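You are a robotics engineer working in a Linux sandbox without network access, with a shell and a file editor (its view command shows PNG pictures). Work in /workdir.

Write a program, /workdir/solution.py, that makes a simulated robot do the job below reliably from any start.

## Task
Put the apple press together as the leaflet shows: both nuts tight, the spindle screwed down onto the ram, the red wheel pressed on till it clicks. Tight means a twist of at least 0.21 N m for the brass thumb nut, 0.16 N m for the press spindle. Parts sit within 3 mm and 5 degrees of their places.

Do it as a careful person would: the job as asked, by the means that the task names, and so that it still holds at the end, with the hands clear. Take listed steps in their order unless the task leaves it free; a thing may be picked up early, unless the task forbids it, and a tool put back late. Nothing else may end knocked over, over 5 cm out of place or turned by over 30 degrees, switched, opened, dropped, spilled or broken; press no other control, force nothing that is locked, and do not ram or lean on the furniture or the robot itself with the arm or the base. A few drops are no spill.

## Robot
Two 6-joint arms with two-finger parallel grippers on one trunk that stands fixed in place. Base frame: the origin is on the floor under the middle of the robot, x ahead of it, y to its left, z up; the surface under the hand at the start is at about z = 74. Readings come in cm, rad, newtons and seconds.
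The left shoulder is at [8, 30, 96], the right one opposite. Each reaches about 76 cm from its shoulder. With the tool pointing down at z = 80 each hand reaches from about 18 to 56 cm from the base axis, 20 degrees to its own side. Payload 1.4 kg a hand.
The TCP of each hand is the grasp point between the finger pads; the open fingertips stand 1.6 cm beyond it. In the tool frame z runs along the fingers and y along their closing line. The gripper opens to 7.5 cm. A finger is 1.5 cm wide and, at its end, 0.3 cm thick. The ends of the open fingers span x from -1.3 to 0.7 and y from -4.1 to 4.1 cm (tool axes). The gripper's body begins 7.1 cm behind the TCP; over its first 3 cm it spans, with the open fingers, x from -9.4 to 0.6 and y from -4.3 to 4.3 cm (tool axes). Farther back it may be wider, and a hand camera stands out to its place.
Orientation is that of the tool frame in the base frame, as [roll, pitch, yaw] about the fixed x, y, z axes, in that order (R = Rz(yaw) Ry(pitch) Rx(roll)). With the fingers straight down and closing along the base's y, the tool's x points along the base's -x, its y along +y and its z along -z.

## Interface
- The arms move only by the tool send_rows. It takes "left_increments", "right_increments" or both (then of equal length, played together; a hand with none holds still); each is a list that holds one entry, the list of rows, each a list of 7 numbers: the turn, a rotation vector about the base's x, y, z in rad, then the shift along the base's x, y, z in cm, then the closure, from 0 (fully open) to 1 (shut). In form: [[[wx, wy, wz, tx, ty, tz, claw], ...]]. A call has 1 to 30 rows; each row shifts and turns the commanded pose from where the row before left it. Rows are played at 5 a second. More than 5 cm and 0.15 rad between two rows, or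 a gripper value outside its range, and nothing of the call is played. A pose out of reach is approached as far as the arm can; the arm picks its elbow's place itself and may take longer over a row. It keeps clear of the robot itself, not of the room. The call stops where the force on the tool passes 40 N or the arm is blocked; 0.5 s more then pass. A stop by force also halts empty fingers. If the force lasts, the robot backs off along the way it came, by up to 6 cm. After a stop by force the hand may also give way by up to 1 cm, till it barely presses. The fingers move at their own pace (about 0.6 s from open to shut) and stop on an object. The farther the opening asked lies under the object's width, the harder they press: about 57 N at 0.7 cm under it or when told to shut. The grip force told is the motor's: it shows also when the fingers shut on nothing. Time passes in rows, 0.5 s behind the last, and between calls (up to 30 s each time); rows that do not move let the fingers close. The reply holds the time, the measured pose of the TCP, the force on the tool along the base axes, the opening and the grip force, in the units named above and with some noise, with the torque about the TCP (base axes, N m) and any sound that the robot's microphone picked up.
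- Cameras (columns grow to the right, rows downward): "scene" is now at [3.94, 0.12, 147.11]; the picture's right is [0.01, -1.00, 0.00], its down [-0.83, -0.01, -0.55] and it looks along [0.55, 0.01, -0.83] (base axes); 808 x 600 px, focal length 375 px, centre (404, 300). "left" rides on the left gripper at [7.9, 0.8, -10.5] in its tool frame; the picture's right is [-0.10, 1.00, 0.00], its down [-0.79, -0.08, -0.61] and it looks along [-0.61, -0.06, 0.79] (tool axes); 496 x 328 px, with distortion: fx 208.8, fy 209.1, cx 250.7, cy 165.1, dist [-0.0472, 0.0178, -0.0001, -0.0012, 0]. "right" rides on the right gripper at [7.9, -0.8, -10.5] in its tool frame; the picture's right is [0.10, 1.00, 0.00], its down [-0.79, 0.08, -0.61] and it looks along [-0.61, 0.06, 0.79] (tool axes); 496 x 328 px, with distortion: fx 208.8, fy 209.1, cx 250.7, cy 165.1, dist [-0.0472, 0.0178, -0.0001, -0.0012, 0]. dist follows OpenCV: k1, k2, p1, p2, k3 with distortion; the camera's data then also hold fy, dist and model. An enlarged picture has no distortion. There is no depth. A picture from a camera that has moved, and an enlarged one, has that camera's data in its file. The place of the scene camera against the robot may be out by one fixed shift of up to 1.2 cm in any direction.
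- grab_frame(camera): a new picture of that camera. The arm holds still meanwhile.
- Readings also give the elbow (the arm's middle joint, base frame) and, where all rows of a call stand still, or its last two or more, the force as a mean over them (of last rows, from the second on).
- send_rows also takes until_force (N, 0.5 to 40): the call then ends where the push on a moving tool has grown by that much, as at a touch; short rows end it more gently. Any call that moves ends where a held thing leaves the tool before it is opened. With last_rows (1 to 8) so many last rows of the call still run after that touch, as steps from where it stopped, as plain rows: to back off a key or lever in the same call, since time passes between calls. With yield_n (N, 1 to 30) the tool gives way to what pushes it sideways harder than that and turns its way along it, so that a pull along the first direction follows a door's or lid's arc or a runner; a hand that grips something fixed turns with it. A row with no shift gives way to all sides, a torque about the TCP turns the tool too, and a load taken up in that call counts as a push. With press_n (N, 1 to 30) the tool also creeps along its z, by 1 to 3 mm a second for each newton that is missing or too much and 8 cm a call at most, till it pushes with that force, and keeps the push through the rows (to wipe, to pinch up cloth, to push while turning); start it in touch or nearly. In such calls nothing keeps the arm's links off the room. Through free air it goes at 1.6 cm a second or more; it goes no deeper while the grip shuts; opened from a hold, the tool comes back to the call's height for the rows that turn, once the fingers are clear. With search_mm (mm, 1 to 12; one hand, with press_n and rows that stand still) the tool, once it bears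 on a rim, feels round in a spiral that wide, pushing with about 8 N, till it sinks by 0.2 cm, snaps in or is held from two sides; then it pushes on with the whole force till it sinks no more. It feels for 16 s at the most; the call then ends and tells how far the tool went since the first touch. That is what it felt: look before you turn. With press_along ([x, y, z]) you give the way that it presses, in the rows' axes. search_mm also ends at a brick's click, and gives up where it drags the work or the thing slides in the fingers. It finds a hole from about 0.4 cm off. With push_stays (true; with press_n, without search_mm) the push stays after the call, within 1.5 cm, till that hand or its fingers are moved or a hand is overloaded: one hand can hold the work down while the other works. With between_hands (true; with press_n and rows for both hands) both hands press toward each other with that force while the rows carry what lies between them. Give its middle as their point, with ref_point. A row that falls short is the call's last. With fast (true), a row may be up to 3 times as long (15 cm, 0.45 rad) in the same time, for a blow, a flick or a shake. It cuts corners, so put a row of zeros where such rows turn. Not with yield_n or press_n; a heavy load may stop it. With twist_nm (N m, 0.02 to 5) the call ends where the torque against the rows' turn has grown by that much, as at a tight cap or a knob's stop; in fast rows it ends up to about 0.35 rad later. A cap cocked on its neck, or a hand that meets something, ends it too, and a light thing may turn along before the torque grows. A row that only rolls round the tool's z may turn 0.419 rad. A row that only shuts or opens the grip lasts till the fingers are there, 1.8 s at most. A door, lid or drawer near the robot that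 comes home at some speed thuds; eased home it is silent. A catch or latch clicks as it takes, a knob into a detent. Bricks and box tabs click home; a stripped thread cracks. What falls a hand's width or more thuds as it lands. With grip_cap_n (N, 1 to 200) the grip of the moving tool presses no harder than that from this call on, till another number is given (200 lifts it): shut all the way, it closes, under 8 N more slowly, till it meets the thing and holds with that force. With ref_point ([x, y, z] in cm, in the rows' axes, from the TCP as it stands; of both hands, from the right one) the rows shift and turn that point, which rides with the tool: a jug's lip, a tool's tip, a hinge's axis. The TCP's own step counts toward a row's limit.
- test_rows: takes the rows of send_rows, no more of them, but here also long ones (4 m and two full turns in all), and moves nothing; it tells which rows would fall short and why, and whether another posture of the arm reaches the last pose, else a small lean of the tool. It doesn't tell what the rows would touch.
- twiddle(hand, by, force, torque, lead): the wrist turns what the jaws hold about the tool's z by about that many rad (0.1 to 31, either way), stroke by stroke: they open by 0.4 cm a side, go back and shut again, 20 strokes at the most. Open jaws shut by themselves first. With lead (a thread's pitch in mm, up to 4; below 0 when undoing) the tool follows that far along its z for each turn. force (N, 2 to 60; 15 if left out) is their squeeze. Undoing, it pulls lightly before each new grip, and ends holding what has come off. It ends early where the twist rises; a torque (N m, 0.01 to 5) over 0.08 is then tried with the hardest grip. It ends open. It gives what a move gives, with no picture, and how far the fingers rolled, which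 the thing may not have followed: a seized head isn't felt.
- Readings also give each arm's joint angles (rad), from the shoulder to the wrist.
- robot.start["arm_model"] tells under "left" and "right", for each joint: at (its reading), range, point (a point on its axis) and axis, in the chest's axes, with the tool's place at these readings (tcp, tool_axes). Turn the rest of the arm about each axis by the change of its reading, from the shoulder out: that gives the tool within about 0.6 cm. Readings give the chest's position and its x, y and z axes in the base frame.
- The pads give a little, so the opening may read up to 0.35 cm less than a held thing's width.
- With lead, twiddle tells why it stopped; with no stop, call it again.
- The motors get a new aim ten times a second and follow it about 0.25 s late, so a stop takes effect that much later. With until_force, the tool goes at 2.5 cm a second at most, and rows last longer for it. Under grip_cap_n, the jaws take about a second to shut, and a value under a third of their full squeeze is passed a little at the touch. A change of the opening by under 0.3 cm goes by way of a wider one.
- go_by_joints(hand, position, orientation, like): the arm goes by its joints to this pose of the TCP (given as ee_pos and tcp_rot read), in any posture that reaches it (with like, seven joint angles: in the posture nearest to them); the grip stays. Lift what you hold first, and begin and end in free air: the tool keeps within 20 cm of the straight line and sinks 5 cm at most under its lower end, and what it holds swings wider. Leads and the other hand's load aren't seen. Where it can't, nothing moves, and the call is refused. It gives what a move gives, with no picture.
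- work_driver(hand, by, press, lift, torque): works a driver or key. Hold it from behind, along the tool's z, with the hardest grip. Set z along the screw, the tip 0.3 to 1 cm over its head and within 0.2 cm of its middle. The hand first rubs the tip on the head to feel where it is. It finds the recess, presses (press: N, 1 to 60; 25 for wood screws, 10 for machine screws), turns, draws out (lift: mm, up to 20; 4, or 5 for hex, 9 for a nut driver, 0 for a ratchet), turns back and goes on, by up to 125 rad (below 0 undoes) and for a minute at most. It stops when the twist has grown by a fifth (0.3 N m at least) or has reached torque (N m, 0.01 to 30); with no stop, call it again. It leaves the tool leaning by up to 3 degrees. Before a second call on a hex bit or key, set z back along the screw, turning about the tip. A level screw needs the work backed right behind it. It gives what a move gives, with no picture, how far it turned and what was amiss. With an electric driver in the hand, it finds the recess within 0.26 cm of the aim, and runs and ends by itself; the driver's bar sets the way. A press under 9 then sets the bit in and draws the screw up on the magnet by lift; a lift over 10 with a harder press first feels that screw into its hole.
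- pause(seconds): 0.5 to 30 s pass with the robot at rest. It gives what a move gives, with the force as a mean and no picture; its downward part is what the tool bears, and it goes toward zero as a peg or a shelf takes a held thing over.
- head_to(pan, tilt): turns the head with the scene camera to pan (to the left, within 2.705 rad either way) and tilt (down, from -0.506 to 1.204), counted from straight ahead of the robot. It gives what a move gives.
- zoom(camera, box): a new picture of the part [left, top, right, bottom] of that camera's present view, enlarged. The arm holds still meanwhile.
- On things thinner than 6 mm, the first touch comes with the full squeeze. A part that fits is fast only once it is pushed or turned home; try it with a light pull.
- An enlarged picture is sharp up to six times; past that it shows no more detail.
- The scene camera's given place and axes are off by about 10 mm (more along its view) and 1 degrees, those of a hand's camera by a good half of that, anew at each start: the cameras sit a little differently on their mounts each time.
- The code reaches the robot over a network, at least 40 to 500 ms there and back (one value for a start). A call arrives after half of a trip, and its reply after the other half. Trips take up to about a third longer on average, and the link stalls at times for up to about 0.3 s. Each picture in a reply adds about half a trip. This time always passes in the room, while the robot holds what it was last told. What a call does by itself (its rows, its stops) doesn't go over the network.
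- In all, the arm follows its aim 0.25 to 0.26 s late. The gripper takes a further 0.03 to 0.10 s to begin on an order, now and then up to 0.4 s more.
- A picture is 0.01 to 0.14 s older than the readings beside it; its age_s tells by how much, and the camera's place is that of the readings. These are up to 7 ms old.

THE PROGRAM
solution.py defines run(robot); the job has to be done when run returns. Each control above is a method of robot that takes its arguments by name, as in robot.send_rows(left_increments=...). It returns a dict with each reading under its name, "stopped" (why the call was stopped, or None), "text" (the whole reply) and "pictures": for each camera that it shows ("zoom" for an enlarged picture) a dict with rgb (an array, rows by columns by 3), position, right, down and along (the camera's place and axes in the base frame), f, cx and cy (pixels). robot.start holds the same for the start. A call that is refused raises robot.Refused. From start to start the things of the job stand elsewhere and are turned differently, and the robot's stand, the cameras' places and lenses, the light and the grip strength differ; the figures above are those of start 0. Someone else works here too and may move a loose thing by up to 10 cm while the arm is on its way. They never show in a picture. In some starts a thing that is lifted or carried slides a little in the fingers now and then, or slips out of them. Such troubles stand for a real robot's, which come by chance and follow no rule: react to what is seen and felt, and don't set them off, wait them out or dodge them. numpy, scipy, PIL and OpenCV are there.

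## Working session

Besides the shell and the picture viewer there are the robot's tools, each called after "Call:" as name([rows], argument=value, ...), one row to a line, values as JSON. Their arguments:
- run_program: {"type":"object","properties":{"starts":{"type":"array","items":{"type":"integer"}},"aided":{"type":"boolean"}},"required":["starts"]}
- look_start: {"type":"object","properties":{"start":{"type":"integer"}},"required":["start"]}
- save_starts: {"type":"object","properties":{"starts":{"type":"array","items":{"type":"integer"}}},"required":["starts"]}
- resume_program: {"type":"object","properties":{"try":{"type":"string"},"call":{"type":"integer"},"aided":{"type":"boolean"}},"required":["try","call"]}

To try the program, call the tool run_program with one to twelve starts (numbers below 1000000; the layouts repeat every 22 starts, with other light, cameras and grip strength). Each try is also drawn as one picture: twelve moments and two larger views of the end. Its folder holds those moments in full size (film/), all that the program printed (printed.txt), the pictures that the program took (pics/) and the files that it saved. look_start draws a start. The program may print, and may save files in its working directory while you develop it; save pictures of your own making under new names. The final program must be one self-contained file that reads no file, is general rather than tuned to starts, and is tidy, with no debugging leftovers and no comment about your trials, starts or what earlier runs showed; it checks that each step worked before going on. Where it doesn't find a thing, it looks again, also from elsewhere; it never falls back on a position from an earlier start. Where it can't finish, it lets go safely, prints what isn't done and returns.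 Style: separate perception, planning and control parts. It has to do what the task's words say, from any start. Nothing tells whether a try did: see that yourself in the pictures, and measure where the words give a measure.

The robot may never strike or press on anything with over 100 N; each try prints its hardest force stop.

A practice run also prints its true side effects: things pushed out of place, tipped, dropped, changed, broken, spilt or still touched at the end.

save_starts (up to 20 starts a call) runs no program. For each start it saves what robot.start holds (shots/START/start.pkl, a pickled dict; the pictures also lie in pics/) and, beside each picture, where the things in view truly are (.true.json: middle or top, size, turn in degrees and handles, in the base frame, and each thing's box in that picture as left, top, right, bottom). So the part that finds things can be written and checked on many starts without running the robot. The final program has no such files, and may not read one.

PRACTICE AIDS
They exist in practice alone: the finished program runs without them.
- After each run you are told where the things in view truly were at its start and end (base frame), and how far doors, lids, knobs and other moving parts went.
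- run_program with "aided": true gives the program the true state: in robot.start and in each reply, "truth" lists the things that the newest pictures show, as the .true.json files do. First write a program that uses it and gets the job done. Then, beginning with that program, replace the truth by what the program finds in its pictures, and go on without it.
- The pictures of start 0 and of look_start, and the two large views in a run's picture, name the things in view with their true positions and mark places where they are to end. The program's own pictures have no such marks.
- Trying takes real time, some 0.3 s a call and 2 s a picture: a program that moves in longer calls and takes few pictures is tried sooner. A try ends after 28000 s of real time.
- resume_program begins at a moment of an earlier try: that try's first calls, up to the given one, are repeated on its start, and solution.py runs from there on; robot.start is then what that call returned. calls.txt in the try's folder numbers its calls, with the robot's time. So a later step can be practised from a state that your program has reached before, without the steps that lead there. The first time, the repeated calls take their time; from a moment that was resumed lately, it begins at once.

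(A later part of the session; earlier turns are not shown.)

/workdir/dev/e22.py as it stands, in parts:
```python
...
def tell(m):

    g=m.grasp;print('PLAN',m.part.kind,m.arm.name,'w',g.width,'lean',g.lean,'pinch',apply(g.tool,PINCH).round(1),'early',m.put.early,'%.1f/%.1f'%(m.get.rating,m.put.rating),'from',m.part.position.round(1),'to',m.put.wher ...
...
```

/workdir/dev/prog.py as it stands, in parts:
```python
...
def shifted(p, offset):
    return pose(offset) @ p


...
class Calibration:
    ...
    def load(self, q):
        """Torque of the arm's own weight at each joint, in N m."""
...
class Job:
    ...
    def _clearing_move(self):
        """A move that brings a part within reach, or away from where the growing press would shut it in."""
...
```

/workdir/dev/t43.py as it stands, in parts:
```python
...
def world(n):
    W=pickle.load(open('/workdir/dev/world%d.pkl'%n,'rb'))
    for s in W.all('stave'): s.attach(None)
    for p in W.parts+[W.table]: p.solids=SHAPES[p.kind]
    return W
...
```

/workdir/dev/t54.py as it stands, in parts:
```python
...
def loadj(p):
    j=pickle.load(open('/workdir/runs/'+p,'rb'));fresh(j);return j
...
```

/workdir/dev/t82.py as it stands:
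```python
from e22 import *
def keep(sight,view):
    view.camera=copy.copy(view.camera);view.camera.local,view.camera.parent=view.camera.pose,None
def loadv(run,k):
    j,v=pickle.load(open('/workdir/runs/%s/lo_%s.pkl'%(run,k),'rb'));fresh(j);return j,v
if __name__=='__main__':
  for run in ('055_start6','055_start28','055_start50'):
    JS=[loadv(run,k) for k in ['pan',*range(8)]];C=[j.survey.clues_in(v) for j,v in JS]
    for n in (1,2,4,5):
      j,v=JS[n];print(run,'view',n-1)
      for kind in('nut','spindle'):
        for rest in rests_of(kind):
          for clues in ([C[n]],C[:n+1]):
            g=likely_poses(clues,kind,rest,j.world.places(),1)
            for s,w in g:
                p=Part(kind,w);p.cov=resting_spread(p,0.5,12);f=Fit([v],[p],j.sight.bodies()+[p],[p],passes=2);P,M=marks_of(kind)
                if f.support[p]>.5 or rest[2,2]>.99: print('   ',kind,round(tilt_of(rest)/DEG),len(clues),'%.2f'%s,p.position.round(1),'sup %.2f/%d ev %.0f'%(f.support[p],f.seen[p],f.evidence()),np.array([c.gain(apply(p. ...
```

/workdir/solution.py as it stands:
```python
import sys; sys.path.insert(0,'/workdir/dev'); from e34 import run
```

```bash
cd /workdir/dev; cat > t84.py <<'EOF'
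from t82 import *
from t54 import loadj
j,v=loadv('055_start28','pan');j.world.parts+=pickle.load(open('found_055_start28.pkl','rb'))
for j in (j,loadj('050_start3/s01.pkl')):
    for k in range(5):
        t=time.time();m=j._clearing_move();print('%.1fs'%(time.time()-t))
        if not m: break
        tell(m)
        if isinstance(m.station,Stroke): s=m.station;print('   push',s.part.kind,s.part.position,s.shift);s.part.local=shifted(s.part.pose,s.shift)
        else: m.part.local=m.put.where
EOF
python3 t84.py
```

```text
9.3s
PLAN stave right w 1.0 lean -50 pinch [0.  0.  8.2] early 0.0 -0.1/-0.0 from [34.  15.8 74.6] to [62.4 -9.  74.6] rake
   push nut [62.37 -6.11 74.  ] [0. 8. 0.]
2.5s
PLAN spindle right w 3.18 lean -76 pinch [0. 0. 8.] early 0.0 -0.5/-0.3 from [ 55.7 -15.7  74.6] to [ 56. -44.  74.] table
0.1s
5.2s
PLAN stave right w 2.4 lean -70 pinch [0.  0.  9.8] early 0.0 -0.6/-0.0 from [44.8 10.9 74.6] to [ 78.1 -48.9  75.4] rake
   push wheel [ 75.26 -48.2   74.  ] [-4.83  1.29  0.  ]
3.2s
```

```bash
cd /workdir; echo "import sys; sys.path.insert(0,'/workdir/dev'); from e22 import run" > solution.py
```

```text
(no output)
```

Call:
run_program(starts=[28,25,24,27])

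```text
start 28: the program ran to its end; ended at 2937 s after 1340 calls; force stops 0; side effects: none; picture: runs/056_start28/film.png
truly, at the start (base frame, cm): oak stave middle [34.3, 28.3, 79.6], turned -90.0 degrees; oak stave middle [34.3, 24.1, 79.6], turned -90.0 degrees; oak stave middle [34.3, 19.9, 79.6], turned -90.0 degrees; oak stave middle [34.3, 15.7, 79.6], turned -90.0 degrees; oak stave middle [39.5, 28.3, 79.6], turned -90.0 degrees; oak stave middle [39.5, 24.1, 79.6], turned -90.0 degrees; oak stave middle [39.5, 19.9, 79.6], turned -90.0 degrees; oak stave middle [39.5, 15.7, 79.6], turned -90.0 degrees; oak stave middle [44.7, 28.3, 79.6], turned -90.0 degrees; oak stave middle [44.7, 24.1, 79.6], turned -90.0 degrees; oak stave middle [44.7, 19.9, 79.6], turned -90.0 degrees; oak stave middle [44.7, 15.7, 79.6], turned -90.0 degrees; black hoop middle [62.2, 32.6, 74.8], turned 40.0 degrees; flanged hoop middle [68.3, -36.1, 74.8], turned 161.0 degrees; pressing ram middle [49.9, -27.0, 78.9], turned -99.0 degrees; cross beam middle [33.9, -33.9, 75.6], turned -91.0 degrees
truly, at the end (base frame, cm): oak stave middle [47.2, -7.8, 83.0], turned -61.0 degrees; oak stave middle [49.2, -9.8, 83.0], turned 150.0 degrees; oak stave middle [56.8, -7.8, 83.0], turned -119.0 degrees; oak stave middle [57.6, -5.0, 83.0], turned -90.0 degrees; oak stave middle [56.9, -2.2, 83.0], turned -60.0 degrees; oak stave middle [49.2, -0.2, 83.0], turned -150.0 degrees; oak stave middle [52.0, -10.6, 83.0], turned -180.0 degrees; oak stave middle [54.8, -9.8, 83.0], turned -150.0 degrees; oak stave middle [52.0, 0.6, 83.0], turned 0.0 degrees; oak stave middle [46.5, -5.0, 83.0], turned -90.0 degrees; oak stave middle [47.2, -2.3, 83.0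], turned -120.0 degrees; oak stave middle [54.8, -0.1, 83.0], turned -30.0 degrees; black hoop middle [51.9, -5.0, 80.8], turned 0.0 degrees; flanged hoop middle [52.2, -4.9, 87.5], turned 180.0 degrees; pressing ram middle [52.2, -4.9, 84.9], turned -79.0 degrees; cross beam middle [52.1, -5.0, 93.1], turned -90.0 degrees

start 25: the program ran to its end; ended at 2342 s after 1222 calls; force stops 0; side effects: none; picture: runs/056_start25/film.png
truly, at the start (base frame, cm): oak stave middle [34.3, 23.3, 79.6], turned -90.0 degrees; oak stave middle [34.3, 19.1, 79.6], turned -90.0 degrees; oak stave middle [34.3, 14.9, 79.6], turned -90.0 degrees; oak stave middle [34.3, 10.7, 79.6], turned -90.0 degrees; oak stave middle [39.5, 23.3, 79.6], turned -90.0 degrees; oak stave middle [39.5, 19.1, 79.6], turned -90.0 degrees; oak stave middle [39.5, 14.9, 79.6], turned -90.0 degrees; oak stave middle [39.5, 10.7, 79.6], turned -90.0 degrees; oak stave middle [44.7, 23.3, 79.6], turned -90.0 degrees; oak stave middle [44.7, 19.1, 79.6], turned -90.0 degrees; oak stave middle [44.7, 14.9, 79.6], turned -90.0 degrees; oak stave middle [44.7, 10.7, 79.6], turned -90.0 degrees; black hoop middle [58.3, 19.4, 74.8], turned 109.0 degrees; flanged hoop middle [51.5, -32.4, 74.8], turned 170.0 degrees; pressing ram middle [35.8, -1.2, 78.9], turned -82.0 degrees; cross beam middle [34.7, -32.7, 75.6], turned -89.0 degrees
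truly, at the end (base frame, cm): oak stave middle [49.2, -14.8, 83.0], turned 150.0 degrees; oak stave middle [47.2, -7.2, 83.0], turned -120.0 degrees; oak stave middle [54.8, -14.8, 83.0], turned -150.0 degrees; oak stave middle [56.9, -12.8, 83.0], turned -120.0 degrees; oak stave middle [46.5, -10.0, 83.0], turned -90.0 degrees; oak stave middle [49.2, -5.2, 83.0], turned -150.0 degrees; oak stave middle [52.0, -4.4, 83.0], turned -179.0 degrees; oak stave middle [56.9, -7.1, 83.0], turned -60.0 degrees; oak stave middle [47.3, -12.8, 83.0], turned -60.0 degrees; oak stave middle [52.0, -15.6, 83.0], turned 180.0 degrees; oak stave middle [57.6, -10.0, 83.0], turned -90.0 degrees; oak stave middle [54.8, -5.2, 83.0], turned -30.0 degrees; black hoop middle [52.1, -10.1, 80.8], turned 180.0 degrees; flanged hoop middle [52.3, -9.8, 87.5], turned 180.0 degrees; pressing ram middle [52.2, -9.9, 84.9], turned -103.0 degrees; cross beam middle [52.0, -9.9, 93.1], turned 90.0 degrees

start 24: the program ran to its end; ended at 1069 s after 740 calls; force stops 0; side effects: none; picture: runs/056_start24/film.png
truly, at the start (base frame, cm): oak stave middle [39.3, 18.3, 79.6], turned -90.0 degrees; oak stave middle [39.3, 14.1, 79.6], turned -90.0 degrees; oak stave middle [39.3, 9.9, 79.6], turned -90.0 degrees; oak stave middle [39.3, 5.7, 79.6], turned -90.0 degrees; oak stave middle [44.5, 18.3, 79.6], turned -90.0 degrees; oak stave middle [44.5, 14.1, 79.6], turned -90.0 degrees; oak stave middle [44.5, 9.9, 79.6], turned -90.0 degrees; oak stave middle [44.5, 5.7, 79.6], turned -90.0 degrees; oak stave middle [49.7, 18.3, 79.6], turned -90.0 degrees; oak stave middle [49.7, 14.1, 79.6], turned -90.0 degrees; oak stave middle [49.7, 9.9, 79.6],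 turned -90.0 degrees; oak stave middle [49.7, 5.7, 79.6], turned -90.0 degrees; black hoop middle [64.1, 26.5, 74.8], turned 79.0 degrees; flanged hoop middle [62.9, -40.4, 74.8], turned -93.0 degrees; pressing ram middle [47.4, -34.7, 78.9], turned -91.0 degrees; cross beam middle [47.9, -54.0, 75.6], turned -2.0 degrees
truly, at the end (base frame, cm): oak stave middle [57.0, -20.6, 83.0], turned 180.0 degrees; oak stave middle [59.8, -19.8, 83.0], turned -150.0 degrees; oak stave middle [61.9, -17.8, 83.0], turned -120.0 degrees; oak stave middle [62.6, -15.0, 83.0], turned -90.0 degrees; oak stave middle [51.4, -15.0, 83.0], turned -89.0 degrees; oak stave middle [52.2, -12.2, 83.0], turned -120.0 degrees; oak stave middle [54.2, -19.9, 83.0], turned 150.0 degrees; oak stave middle [59.8, -10.2, 83.0], turned -30.0 degrees; oak stave middle [52.2, -17.8, 83.0], turned -60.0 degrees; oak stave middle [54.2, -10.2, 83.0], turned -151.0 degrees; oak stave middle [57.0, -9.4, 83.0], turned -178.0 degrees; oak stave middle [61.9, -12.2, 83.0], turned -61.0 degrees; black hoop middle [57.1, -14.9, 80.8], turned 180.0 degrees; flanged hoop middle [57.0, -15.1, 87.5], turned 180.0 degrees; pressing ram middle [57.2, -14.9, 84.9], turned -52.0 degrees; cross beam middle [71.1, -11.1, 75.6], turned -100.0 degrees

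start 27: the program ran to its end; ended at 2411 s after 1130 calls; force stops 0; side effects: none; picture: runs/056_start27/film.png
truly, at the start (base frame, cm): oak stave middle [29.3, 23.3, 79.6], turned -90.0 degrees; oak stave middle [29.3, 19.1, 79.6], turned -90.0 degrees; oak stave middle [29.3, 14.9, 79.6], turned -90.0 degrees; oak stave middle [29.3, 10.7, 79.6], turned -90.0 degrees; oak stave middle [34.5, 23.3, 79.6], turned -90.0 degrees; oak stave middle [34.5, 19.1, 79.6], turned -90.0 degrees; oak stave middle [34.5, 14.9, 79.6], turned -90.0 degrees; oak stave middle [34.5, 10.7, 79.6], turned -90.0 degrees; oak stave middle [39.7, 23.3, 79.6], turned -90.0 degrees; oak stave middle [39.7, 19.1, 79.6], turned -90.0 degrees; oak stave middle [39.7, 14.9, 79.6], turned -90.0 degrees; oak stave middle [39.7, 10.7, 79.6], turned -90.0 degrees; black hoop middle [56.9, 15.4, 74.8], turned 42.0 degrees; flanged hoop middle [58.6, -28.5, 74.8], turned -75.0 degrees; pressing ram middle [44.9, -60.1, 78.9], turned 90.0 degrees; cross beam middle [31.1, -29.1, 75.6], turned 61.0 degrees
truly, at the end (base frame, cm): oak stave middle [42.1, -7.2, 83.0], turned -120.0 degrees; oak stave middle [47.0, -15.6, 83.0], turned -180.0 degrees; oak stave middle [41.4, -10.0, 83.0], turned -90.0 degrees; oak stave middle [44.2, -14.9, 83.0], turned 151.0 degrees; oak stave middle [49.8, -14.8, 83.0], turned -150.0 degrees; oak stave middle [52.6, -10.0, 83.0], turned -90.0 degrees; oak stave middle [42.1, -12.8, 83.0], turned -60.0 degrees; oak stave middle [44.2, -5.2, 83.0], turned -149.0 degrees; oak stave middle [47.0, -4.4, 83.0], turned -180.0 degrees; oak stave middle [51.8, -7.2, 83.0], turned -60.0 degrees; black hoop middle [47.1, -10.1, 80.8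], turned 0.0 degrees; flanged hoop middle [47.0, -9.9, 87.4], turned 0.0 degrees; pressing ram middle [47.0, -10.1, 84.9], turned 150.0 degrees; cross beam middle [47.0, -10.1, 93.1], turned 90.0 degrees; brass thumb nut middle [47.0, -20.8, 94.9], turned 141.0 degrees; brass thumb nut middle [47.0, 0.8, 94.9], turned -135.0 degrees
```

```bash
cd /workdir; ./sm.sh 56
```

```text
=== runs/056_start24
READY True call 41 t 67 missing []
2 stave t136 f18 | stave r w1.0 -40 -0.0/-1.3 . .
3 stave t201 f32 | stave r w2.4 -50 -0.3/-0.2 . . . . .
9 stave t556 f112 | stave l w1.0 -60 -0.2/-0.4 . .
10 stave t605 f128 | stave r w1.0 -50 -0.1/-0.4 . .
13 black hoop t748 f164 | black l w0.26 0 -0.6/-0.4 TABLE
14 black hoop t790 f174 | black r w0.96 -50 -0.3/-0.1 .
15 flanged hoop t852 f186 | flanged r w1.41 -30 -0.9/-0.9 TABLE
16 flanged hoop t890 f196 | flanged r w0.96 -35 -0.3/-0.1 .
17 ram t945 f208 | ram r w2.96 -34 -0.0/-0.1 .
18 beam t987 f216 | beam r w2.96 -40 -0.1/-0.0 # stopped stopped in row 22 (right hand): the held thing left the  !!f220 'the right arm was stopped: stopped in row 22 (right hand): the held thing left the tool; the commanded pose is now the measured one' '_travel']
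19 beam t1025 f220 !!f220 'the beam slipped out of the fingers' 'check']
20 beam t1026 f220 S:beam (([ 71.9, -11.3,  74. ]), 0, (1.2159145), False) !!f220 'no way to get the beam to its place' '_move_toward']
21 beam t1033 f220 !!f220 'no way to get the beam to its place' '_move_toward']
22 beam t1041 f220 !!f220 'no way to get the beam to its place' '_move_toward']
23 beam t1044 f220 !!f220 'no way to get the beam to its place' '_move_toward']
24 beam t1048 f220 !!f220 'no way to get the beam to its place' '_move_toward']
25 beam t1051 f220 !!f220 'no way to get the beam to its place' '_move_toward']
26 beam t1054 f220 !!f220 'no way to get the beam to its place' '_move_toward']
27 beam t1058 f220 !!f220 'no way to get the beam to its place' '_move_toward']
28 beam t1061 f220 !!f220 'no way to get the beam to its place' '_move_toward']
Not done: beam (not fitted), nut (not fitted), nut (not fitted), spindle (not fitted), wheel (not fitted)
END call 740 t 1068
=== runs/056_start25
READY True call 38 t 76 missing []
1 stave t76 f7 | stave r w2.4 -70 -0.6/-0.1 !!f14 'the stave is not seen in the hand' 'watch']
2 stave t160 f14 !!f18 'the stave is not seen in the hand' 'watch'] S:stave (([46.3, 11.7, 77.8]), 2, np.float64(1.461358635863586 | stave r w2.4 -40 -0.2/-0.1 .
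8 stave t452 f82 | stave l w1.0 -50 -0.3/-0.0 . .
14 black hoop t740 f154 | black l w0.96 -45 -0.4/-0.2 .
15 flanged hoop t795 f166 | flanged r w0.96 -45 -0.2/-0.1 .
16 ram t849 f176 | ram r w2.96 -25 -0.0/-0.0 .
17 beam t902 f186 | beam r w3.6 -45 -0.5/-0.3 .
18 nut t964 f198 | nut r w3.08 -19 -0.2/-0.1 .
19 nut t1015 f210 0.79 0.63 0.49 0.35 0.21 0.08 # stopped stopped in row 4 (right hand): the torque grew by the am 0.01
20 nut t1378 f224 | nut r w3.08 -34 -0.2/-0.1 .
21 nut t1420 f236 0.78 0.64 0.49 0.38 0.24 0.12 # stopped stopped in row 11 (left hand): the torque grew by the am 0.06
22 spindle t1844 f250 | spindle r w3.18 -37 -0.0/-0.0 . . . . .
23 spindle t2001 f276 1.63 1.19 0.79 0.42 # stopped stopped in row 29 (right hand): the torque grew by the a 0.02
24 wheel t2282 f286 | wheel r w3.18 -46 -0.1/-0.2 . # ['heard: snap']
The press is assembled.
END call 1222 t 2341
=== runs/056_start27
READY True call 35 t 80 missing []
13 black hoop t807 f146 | black l w0.96 -20 -0.3/-0.2 TABLE
14 black hoop t855 f156 | black l w0.96 -45 -0.2/-0.2 .
15 flanged hoop t907 f168 | flanged r w0.96 -40 -0.3/-0.2 .
16 ram t964 f180 | ram r w2.96 -16 -0.0/-0.0 .
17 beam t1016 f190 | beam r w3.6 -35 -0.3/-0.1 .
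18 nut t1084 f202 | nut r w3.08 -13 -0.2/-0.1 .
19 nut t1134 f212 0.77 0.60 0.44 0.28 0.13 # stopped stopped in row 16 (right hand): the torque grew by the a 0.01
20 nut t1495 f224 | nut r w3.08 -28 -0.2/-0.1 .
21 nut t1558 f236 0.82 0.69 0.53 0.39 0.25 0.11 # stopped stopped in row 8 (left hand): the torque grew by the amo 0.07
22 spindle t1999 f250 | spindle r w3.18 -28 -0.0/-0.0 .
23 spindle t2061 f260 1.65 1.21 0.80 0.32 # stopped stopped in row 15 (right hand): the torque grew by the a 0.03
24 wheel t2346 f270 | wheel r w3.18 -25 -0.1/-0.1 . # ['heard: snap']
The press is assembled.
END call 1130 t 2409
=== runs/056_start28
READY True call 54 t 124 missing []
1 stave t124 f11 | spindle r w3.18 -70 -0.8/-0.0 TABLE
3 stave t282 f28 | stave r w2.4 -60 -0.3/-0.2 . .
4 stave t405 f40 | nut r w3.08 -25 -0.3/-0.2 TABLE
10 stave t801 f106 | stave l w1.0 -40 -0.2/-0.5 . .
12 stave t936 f132 | stave r w1.0 -50 -0.1/-0.3 . .
17 black hoop t1252 f192 | black l w0.96 -35 -0.3/-0.7 .
18 flanged hoop t1302 f204 | flanged r w0.96 -35 -0.2/-0.1 .
19 ram t1374 f216 | ram r w2.96 -31 -0.0/-0.1 .
20 beam t1453 f226 | beam r w2.96 -40 -0.1/-0.0 .
21 nut t1524 f236 | nut r w3.08 -22 -0.2/-0.1 .
22 nut t1580 f246 0.76 0.63 0.48 0.34 0.19 0.06 # stopped stopped in row 3 (right hand): the torque grew by the am 0.02
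23 nut t2030 f260 | nut l w3.08 -31 -0.2/-0.1 .
24 nut t2082 f272 0.80 0.66 0.51 0.38 0.23 0.09 # stopped stopped in row 9 (left hand): the torque grew by the amo 0.05
25 spindle t2496 f286 | spindle r w3.18 -43 -0.0/-0.0 .
26 spindle t2563 f296 1.64 1.24 0.89 0.54 0.19 # stopped stopped in row 19 (right hand): the torque grew by the a 0.00
27 wheel t2873 f308 | wheel r w3.18 -40 -0.1/-0.1 . # ['heard: snap']
The press is assembled.
END call 1340 t 2934
```

```bash
cd /workdir; sed -n '/STEP 18/,/STEP 21/p' runs/056_start24/log.txt | cut -c1-260; sed -n '672,690p' runs/056_start24/calls.txt | tr '\n' ';'; echo; sed -n '/STEP 1 /,/STEP 3 /p' runs/056_start25/log.txt | cut -c1-220 | head -40; grep -h -B6 -A1 "slipp\|held thing left" runs/048*/log.txt | cut -c1-200
```

```text
== STEP 18 beam call 635 t 987 real 12:30:52
 panorama 218
  there? ram [ 57.9 -15.   80.1] ['0.94/94'] vis 0.49
PLAN beam right w 2.96 lean -40 pinch [0.  0.  3.3] early 0 -0.1/-0.0 from [ 48.4 -54.1  74. ] to [ 57.8 -15.1  91.5] seat
   reach 0 turn [-0.3 -0.2 -0.2] shift [ 0.1  -0.2   0.48] F [-0.6 -0.1  0. ] w 4.59
 fix 218 r ok block 0.93/129 beam 0.99/478 | hand turn [-0.2  0.   0. ] shift [-0.02  0.04  0.02] | turn [ 0. -0.  0.] shift [-0.  0.  0.] 0.2s
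   reach 1 turn [-0.2 -0.3  0. ] shift [0.   0.01 0.11] F [-1.9  0.2  2. ] w 4.59
 fix 220 r ok block 0.98/172 beam 0.97/520 | hand turn [-0.1  0.  -0. ] shift [0.01 0.04 0.03] | turn [ 0.  0. -0.] shift [ 0.  0. -0.] 0.2s
   reach 0 turn [-0.  -0.3  0.1] shift [-0.   -0.03  0.08] F [-1.9  0.2  2. ] w 4.59
   reach 5 turn [ 0.1  0.3 -0.2] shift [-0.18  0.03 -0.21] F [ 2.1 -0.7  3.5] w 4.58
   closed 2.91 2.96
   ## stopped stopped in row 22 (right hand): the held thing left the tool; the commanded pose is now the measured one
!! SETBACK ('the right arm was stopped: stopped in row 22 (right hand): the held thing left the tool; the commanded pose is now the measured one',) ['place', 'carry', 'go', '_travel']
Setback: the right arm was stopped: stopped in row 22 (right hand): the held thing left the tool; the commanded pose is now the measured one
== STEP 19 beam call 657 t 1025 real 12:31:30
!! SETBACK ('the beam slipped out of the fingers',) ['_step', '_clear_hands', 'back_off', 'check']
Setback: the beam slipped out of the fingers
== STEP 20 beam call 659 t 1026 real 12:31:31
 panorama 222
  there? ram [ 57.9 -15.   80.1] ['0.89/96'] vis 0.49
  search beam (array([ 71.9, -11.3,  74. ]), 0, np.float32(1.2159145), False)
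!! SETBACK ('no way to get the beam to its place',) ['_attempt', 'step', '_step', '_move_toward']
Setback: no way to get the beam to its place
== STEP 21 beam call 668 t 1033 real 12:31:45
672 1041.4 s zoom;673 1041.5 s zoom;674 1041.7 s zoom;675 1041.8 s zoom;676 1041.9 s zoom;677 1043.8 s go_by_joints;678 1044.5 s go_by_joints;679 1044.6 s zoom;680 1044.8 s zoom;681 1044.9 s zoom;682 1045.0 s zoom;683 1045.2 s zoom;684 1045.3 s zoom;685 1047.1 s go_by_joints;686 1047.8 s go_by_joints;687 1047.9 s zoom;688 1048.1 s zoom;689 1048.2 s zoom;690 1048.3 s zoom;
== STEP 1 stave call 38 t 76 real 12:10:18
PLAN stave right w 2.4 lean -70 pinch [0.  0.  9.8] early 0.0 -0.6/-0.1 from [46.3 11.4 74.6] to [ 78.8 -48.9  75.4] rake
   reach 0 turn [-0.1 -0.  -0. ] shift [-0.04 -0.12 -0.14] F [-1.3 -2.  -0.5] w 3.62
 fix 8 r ok press 0.88/164 stave 0.97/39 | hand turn [-0.1  0.1  0.6] shift [-0.18  0.14 -0.37] | turn [-0. -0. -0.] shift [-0.04  0.01 -0.  ] 0.2s
   reach 1 turn [-0.1 -0.1 -0.4] shift [ 0.08 -0.19  0.06] F [1.1 0.6 2.4] w 3.62
   reach 1 turn [-0.3  0.2 -0. ] shift [ 0.03 -0.04 -0.03] F [0.1 0.6 2.5] w 3.62
   closed 2.27 2.4
   reach 0 turn [0.  0.4 0.2] shift [-0.01 -0.12  0.04] F [-16.7   3.4   0.3] w 2.27
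 fix 10 r ok wheel 0.97/183 stave 0.96/151 | hand turn [ 0.2  0.2 -0.1] shift [-0.03  0.08 -0.19] | turn [ 0.5  0.3 -0.6] shift [ 0.1  -0.14 -0.12] 0.1s
   reach 2 turn [-0.  -0.  -0.1] shift [ 0.01 -0.01  0.26] F [ 3.4 -0.8  0.3] w 2.27
   reach 2 turn [ 0.1 -0.  -0.1] shift [-0.04  0.   -0.07] F [-0.4  0.2  0.2] w 2.27
   reach 1 turn [ 0.2 -0.2 -0.1] shift [0.1  0.02 0.01] F [-0.9  0.4  1.4] w 2.27
 fix 12 r BAD rack 0.00/0 stave 0.00/0 | hand turn [0. 0. 0.] shift [0. 0. 0.] | turn [0. 0. 0.] shift [0. 0. 0.] 0.2s
 fix 14 r BAD rack 0.00/0 stave 0.00/0 | hand turn [0. 0. 0.] shift [0. 0. 0.] | turn [0. 0. 0.] shift [0. 0. 0.] 0.1s
!! SETBACK ('the stave is not seen in the hand',) ['place', 'enter', 'hover', 'watch']
Setback: the stave is not seen in the hand
== STEP 2 stave call 67 t 160 real 12:11:50
   reach 1 turn [ 0.3 -0.1 -0.1] shift [0.02 0.06 0.16] F [0.1 2.  1.3] w 2.27
 fix 16 r BAD rack 0.00/0 stave 0.00/0 | hand turn [0. 0. 0.] shift [0. 0. 0.] | turn [0. 0. 0.] shift [0. 0. 0.] 0.1s
 fix 18 r BAD rack 0.00/0 stave 0.00/0 | hand turn [0. 0. 0.] shift [0. 0. 0.] | turn [0. 0. 0.] shift [0. 0. 0.] 0.2s
!! SETBACK ('the stave is not seen in the hand',) ['place', 'enter', 'hover', 'watch']
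   reach 5 turn [-2.3  2.2  1. ] shift [-0.5  -0.41 -1.61] F [-1.1 -0.6  6.8] w 2.27
 panorama 20
  search stave (array([46.3, 11.7, 77.8]), 2, np.float64(1.4613586358635864), np.True_)
PLAN stave right w 2.4 lean -40 pinch [0.  0.  8.2] early 0 -0.2/-0.1 from [46.3 11.7 77.8] to [56.3 -4.6 78. ] seat
   reach 0 turn [-0.5  0.5 -0.1] shift [-0.07 -0.36 -0.12] F [0.8 1.  0.3] w 3.56
 fix 20 r ok rack 1.00/141 stave 0.83/180 | hand turn [ 0.1 -0.1  0.1] shift [-0.14  0.01  0.17] | turn [-0.1  1.7  1.1] shift [ 0.58  0.19 -0.29] 0.3s
   reach 1 turn [-0.3  0.1  0.1] shift [ 0.   -0.18  0.09] F [-3.4 -3.7 -1.4] w 3.56
   reach 5 turn [-0.2  0.1 -0. ] shift [ 0.01  0.02 -0.2 ] F [-1.6 -2.5 -0.2] w 3.56
   closed 2.32 2.4
   reach 1 turn [-0.   0.  -0.1] shift [ 0.01 -0.13  0.29] F [-9.1 -2.8 -3.9] w 2.3
 fix 22 r ok press 0.97/1001 stave 0.94/232 | hand turn [-0.  -0.1 -0. ] shift [ 0.04 -0.01  0.01] | turn [ 0.  -3.   0.2] shift [0.31 0.01 0.83] 0.3s
   room [0.4  0.44] [1.9  1.55]
   reach 1 turn [-0.1  0.  -0.1] shift [-0.06  0.03  0.04] F [ 0.9 -0.4  2.6] w 2.3
 fix 24 r ok press 0.96/1570 stave 0.93/226 | hand turn [-0.   0.  -0.1] shift [ 0.06 -0.14 -0.05] | turn [0.2 0.  0.3] shift [ 0.02  0.   -0.01] 0.3s
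   room [0.4  0.44] [1.84 1.49]
   reach 3 turn [ 0.2 -0.3 -0.1] shift [ 0.17 -0.    0.19] F [-5.2 -1.8 -0.6] w 2.3
 fix 26 r ok press 0.96/1840 stave 0.93/223 | hand turn [-0.  -0.  -0.2] shift [ 0.05 -0.09  0.  ] | turn [ 0.2 -0.2  0.3] shift [-0.   -0.   -0.01] 0.3s
 fix 28 r ok press 0.96/1794 stave 0.95/228 | hand turn [ 0.  0. -0.] shift [-0.02  0.02 -0.01] | turn [0.1 0.1 0.2] shift [ 0.   -0.    0.02] 0.3s
   before dip [-0.02 -0.03] [-0.24  0.   -0.16] h 0.72
 fix 178 l ok block 0.97/71 beam 0.97/152 | hand turn [-0.1  0.   0. ] shift [ 0.04 -0.03 -0.03] | turn [ 0.  -0.   0.1] shift [-0.02 -0.01  0.  ] 0.1s
   reach 1 turn [-0.2 -0.1 -0.1] shift [ 0.01 -0.07  0.02] F [-0.1  1.6  1.8] w 4.55
 fix 180 l ok block 0.76/64 beam 0.94/304 | hand turn [-0.1  0.   0. ] shift [ 0.04 -0.04  0.01] | turn [0.  0.  0.1] shift [-0.02  0.    0.  ] 0.2s
   reach 0 turn [-0.1 -0.1 -0.1] shift [-0.05 -0.03  0.  ] F [-0.1  1.6  1.8] w 4.55
   reach 5 turn [ 0.3  0.2 -0.2] shift [-0.14  0.15 -0.21] F [0.  0.1 2.5] w 4.55
   closed 2.84 2.96
   ## stopped stopped in row 3 (left hand): the held thing left the tool; the commanded pose is now the measured one
!! SETBACK ('the left arm was stopped: stopped in row 3 (left hand): the held thing left the tool; the commanded pose is now the measured one',) ['place', 'carry', 'go', '_travel']
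Setback: the left arm was stopped: stopped in row 3 (left hand): the held thing left the tool; the commanded pose is now the measured one
== STEP 17 beam call 551 t 914 real 08:52:14
!! SETBACK ('the beam slipped out of the fingers',) ['_step', '_clear_hands', 'back_off', 'check']
Setback: the beam slipped out of the fingers
== STEP 18 beam call 552 t 915 real 08:52:14
--
PLAN ram right w 2.96 lean -46 pinch [0.  0.  7.6] early 0 -0.0/-0.1 from [ 53.6 -26.9  74. ] to [60.  -3.7 80. ] seat
   reach 0 turn [-0.1 -0.5  0.1] shift [0.13 0.13 0.17] F [-0.2  0.8 -1.1] w 4.56
 fix 206 r ok stave 0.00/0 ram 0.94/369 | hand turn [-0.1 -0.1  0.2] shift [-0.   -0.03 -0.04] | turn [-0. -0.  0.] shift [-0.    0.01  0.  ] 0.2s
   reach 0 turn [-0.1 -0.4 -0.1] shift [0.13 0.17 0.21] F [-0.2  0.8 -1.1] w 4.56
   reach 1 turn [-0.1 -0.4  0.1] shift [-0.01  0.12  0.05] F [-0.3 -0.3  3.9] w 4.56
   closed 2.91 2.96
   ## stopped stopped in row 6 (right hand): the held thing left the tool; the commanded pose is now the measured one
!! SETBACK ('the ram slipped out of the fingers',) ['co', '_carry_out', 'pick', 'check']
Setback: the ram slipped out of the fingers
== STEP 18 ram call 627 t 997 real 08:53:08
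--
 fix 254 r ok block 0.84/185 nut 0.98/158 | hand turn [0.1 0.1 0. ] shift [-0.12  0.07 -0.11] | turn [ 0.  0. -0.] shift [ 0.04 -0.03 -0.  ] 0.1s
   reach 1 turn [-0.   0.2  0.1] shift [ 0.02  0.02 -0.06] F [7.2 0.2 1.9] w 4.62
 fix 256 r ok block 0.82/194 nut 0.99/175 | hand turn [ 0. -0.  0.] shift [ 0.05 -0.02  0.08] | turn [ 0. -0.  0.] shift [-0.03  0.   -0.  ] 0.1s
   reach 0 turn [-0.   0.1  0.1] shift [-0.    0.02 -0.12] F [7.2 0.2 1.9] w 4.62
   reach 1 turn [0.1 0.2 0.1] shift [ 0.01  0.01 -0.1 ] F [-0.1  0.9  2.4] w 4.62
   closed 2.83 3.08
!! SETBACK ('the nut slipped out of the fingers',) ['co', '_carry_out', 'pick', 'check']
Setback: the nut slipped out of the fingers
== STEP 23 nut call 920 t 1590 real 09:00:52
   ## stopped stopped (right hand): the held thing left the tool; the commanded pose is now the measured one
 panorama 258
--
   reach 1 turn [ 0.  -0.5  0. ] shift [ 0.09 -0.09  0.25] F [-0.6  1.1  1.5] w 4.62
 fix 260 r ok block 0.71/197 nut 0.92/111 | hand turn [-0.1  0.1 -0.1] shift [ 0.01 -0.04  0.04] | turn [ 0. -0.  0.] shift [ 0.08 -0.01  0.  ] 0.1s
   reach 0 turn [ 0.1 -0.6  0.1] shift [ 0.17 -0.06  0.21] F [-0.6  1.1  1.5] w 4.62
   reach 1 turn [-0.1 -0.2  0.3] shift [ 0.06  0.13 -0.04] F [ 5.  -0.8  0.9] w 4.62
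   closed 2.91 3.08
   reach 0 turn [ 0.1 -0.3  0.1] shift [ 0.08  0.1  -0.03] F [ 8.1  1.2 -0.9] w 1.68
!! SETBACK ('the nut slipped out of the fingers',) ['place', 'carry', 'watch', 'check']
Setback: the nut slipped out of the fingers
== STEP 24 nut call 940 t 1622 real 09:01:22
```

```bash
cd /workdir; python3 - <<'EOF'
import cv2,numpy as np,glob
d='/workdir/runs/056_start24/'
f=sorted(glob.glob(d+'pan_*.jpg'));print(f)
ims=[]
for x in (f[-11],f[-1]):
    a=cv2.imread(x);h,w=a.shape[:2];a=a[int(h*.1):int(h*.85),int(w*.33):int(w*.87)];ims.append(cv2.resize(a,None,fx=.55,fy=.55,interpolation=cv2.INTER_AREA))
cv2.imwrite('v/a.png',np.hstack(ims))
EOF
```

```text
['/workdir/runs/056_start24/pan_166.jpg', '/workdir/runs/056_start24/pan_176.jpg', '/workdir/runs/056_start24/pan_188.jpg', '/workdir/runs/056_start24/pan_198.jpg', '/workdir/runs/056_start24/pan_210.jpg', '/workdir/runs/056_start24/pan_218.jpg', '/workdir/runs/056_start24/pan_222.jpg']Traceback (most recent call last):
  File "<stdin>", line 5, in <module>
IndexError: list index out of range
```

View /workdir/v/a.png

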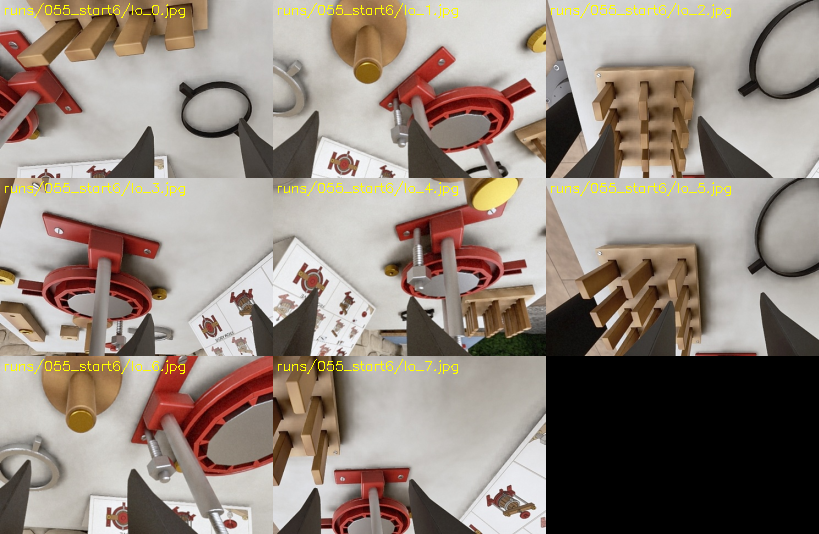

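```bash
cd /workdir; wc -l src/*.py; cat solution.py; cat sm.sh; ls runs | tail -15
```

```text
    87 src/10_geometry.py
   175 src/20_solids.py
    81 src/30_kinematics.py
   301 src/40_edges.py
   179 src/50_models.py
   118 src/55_world.py
   160 src/57_search.py
    90 src/60_calibration.py
   257 src/70_arm.py
    95 src/75_sight.py
   160 src/77_survey.py
   122 src/80_routes.py
   154 src/82_grasps.py
   239 src/83_planner.py
    63 src/84_seats.py
   113 src/85_moves.py
   302 src/87_handling.py
    94 src/88_fastening.py
   188 src/95_job.py
  2978 total
import sys; sys.path.insert(0,'/workdir/dev'); from e22 import run
#!/bin/bash
# summary of a run: steps compressed
for d in runs/$(printf %03d $1)_start${2:-*}; do echo "=== $d"; python3 - $d <<'PY'
import sys,re
L=open(sys.argv[1]+'/log.txt').read().splitlines();out=[];fx=0
for l in L:
    m=re.match(r' fix (\d+)',l)
    if m: fx=int(m.group(1))
    if l.startswith('== STEP'): p=l.split();out.append('%s %s t%s f%d'%(p[2],' '.join(p[3:-6]),p[-3],fx))
    elif l.startswith('PLAN') and out: p=l.split();i=p.index('w');out[-1]+=' | %s %s w%s %s %s'%(p[1],p[i-1][0],p[i+1],p[i+3],p[p.index('from')-1])+(' TABLE' if p[-1]=='table' else '')
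    elif l.startswith('   before dip') and out: out[-1]+=' .'
    elif l.startswith('  stroke') and out: out[-1]+=' '+l.split()[3]
    elif l.startswith('!!') and out: out[-1]+=' !!f%d '%fx+l[12:].split(',)')[0]+l.split(',')[-1]
    elif l.startswith('   ##') and out: out[-1]+=' #'+l[5:70]
    elif l.startswith('  search') and out: out[-1]+=' S:'+re.sub(r'array|np.float32','',l[9:])[:60]
    elif l.startswith(('READY','END','Not done','The press','Traceback')) or 'Error' in l: out.append(l[:200])
keep=[o for o in out if not re.fullmatch(r'\d+ stave t\S+ f\d+ \| stave \S \S+ \S+ \S+ \.',o)]
print('\n'.join(k[:420] for k in keep))
PY
done
050_start4
050_start6
051_start3
052_start3
053_start3
054_start28
054_start50
054_start6
055_start28
055_start50
055_start6
056_start24
056_start25
056_start27
056_start28
```

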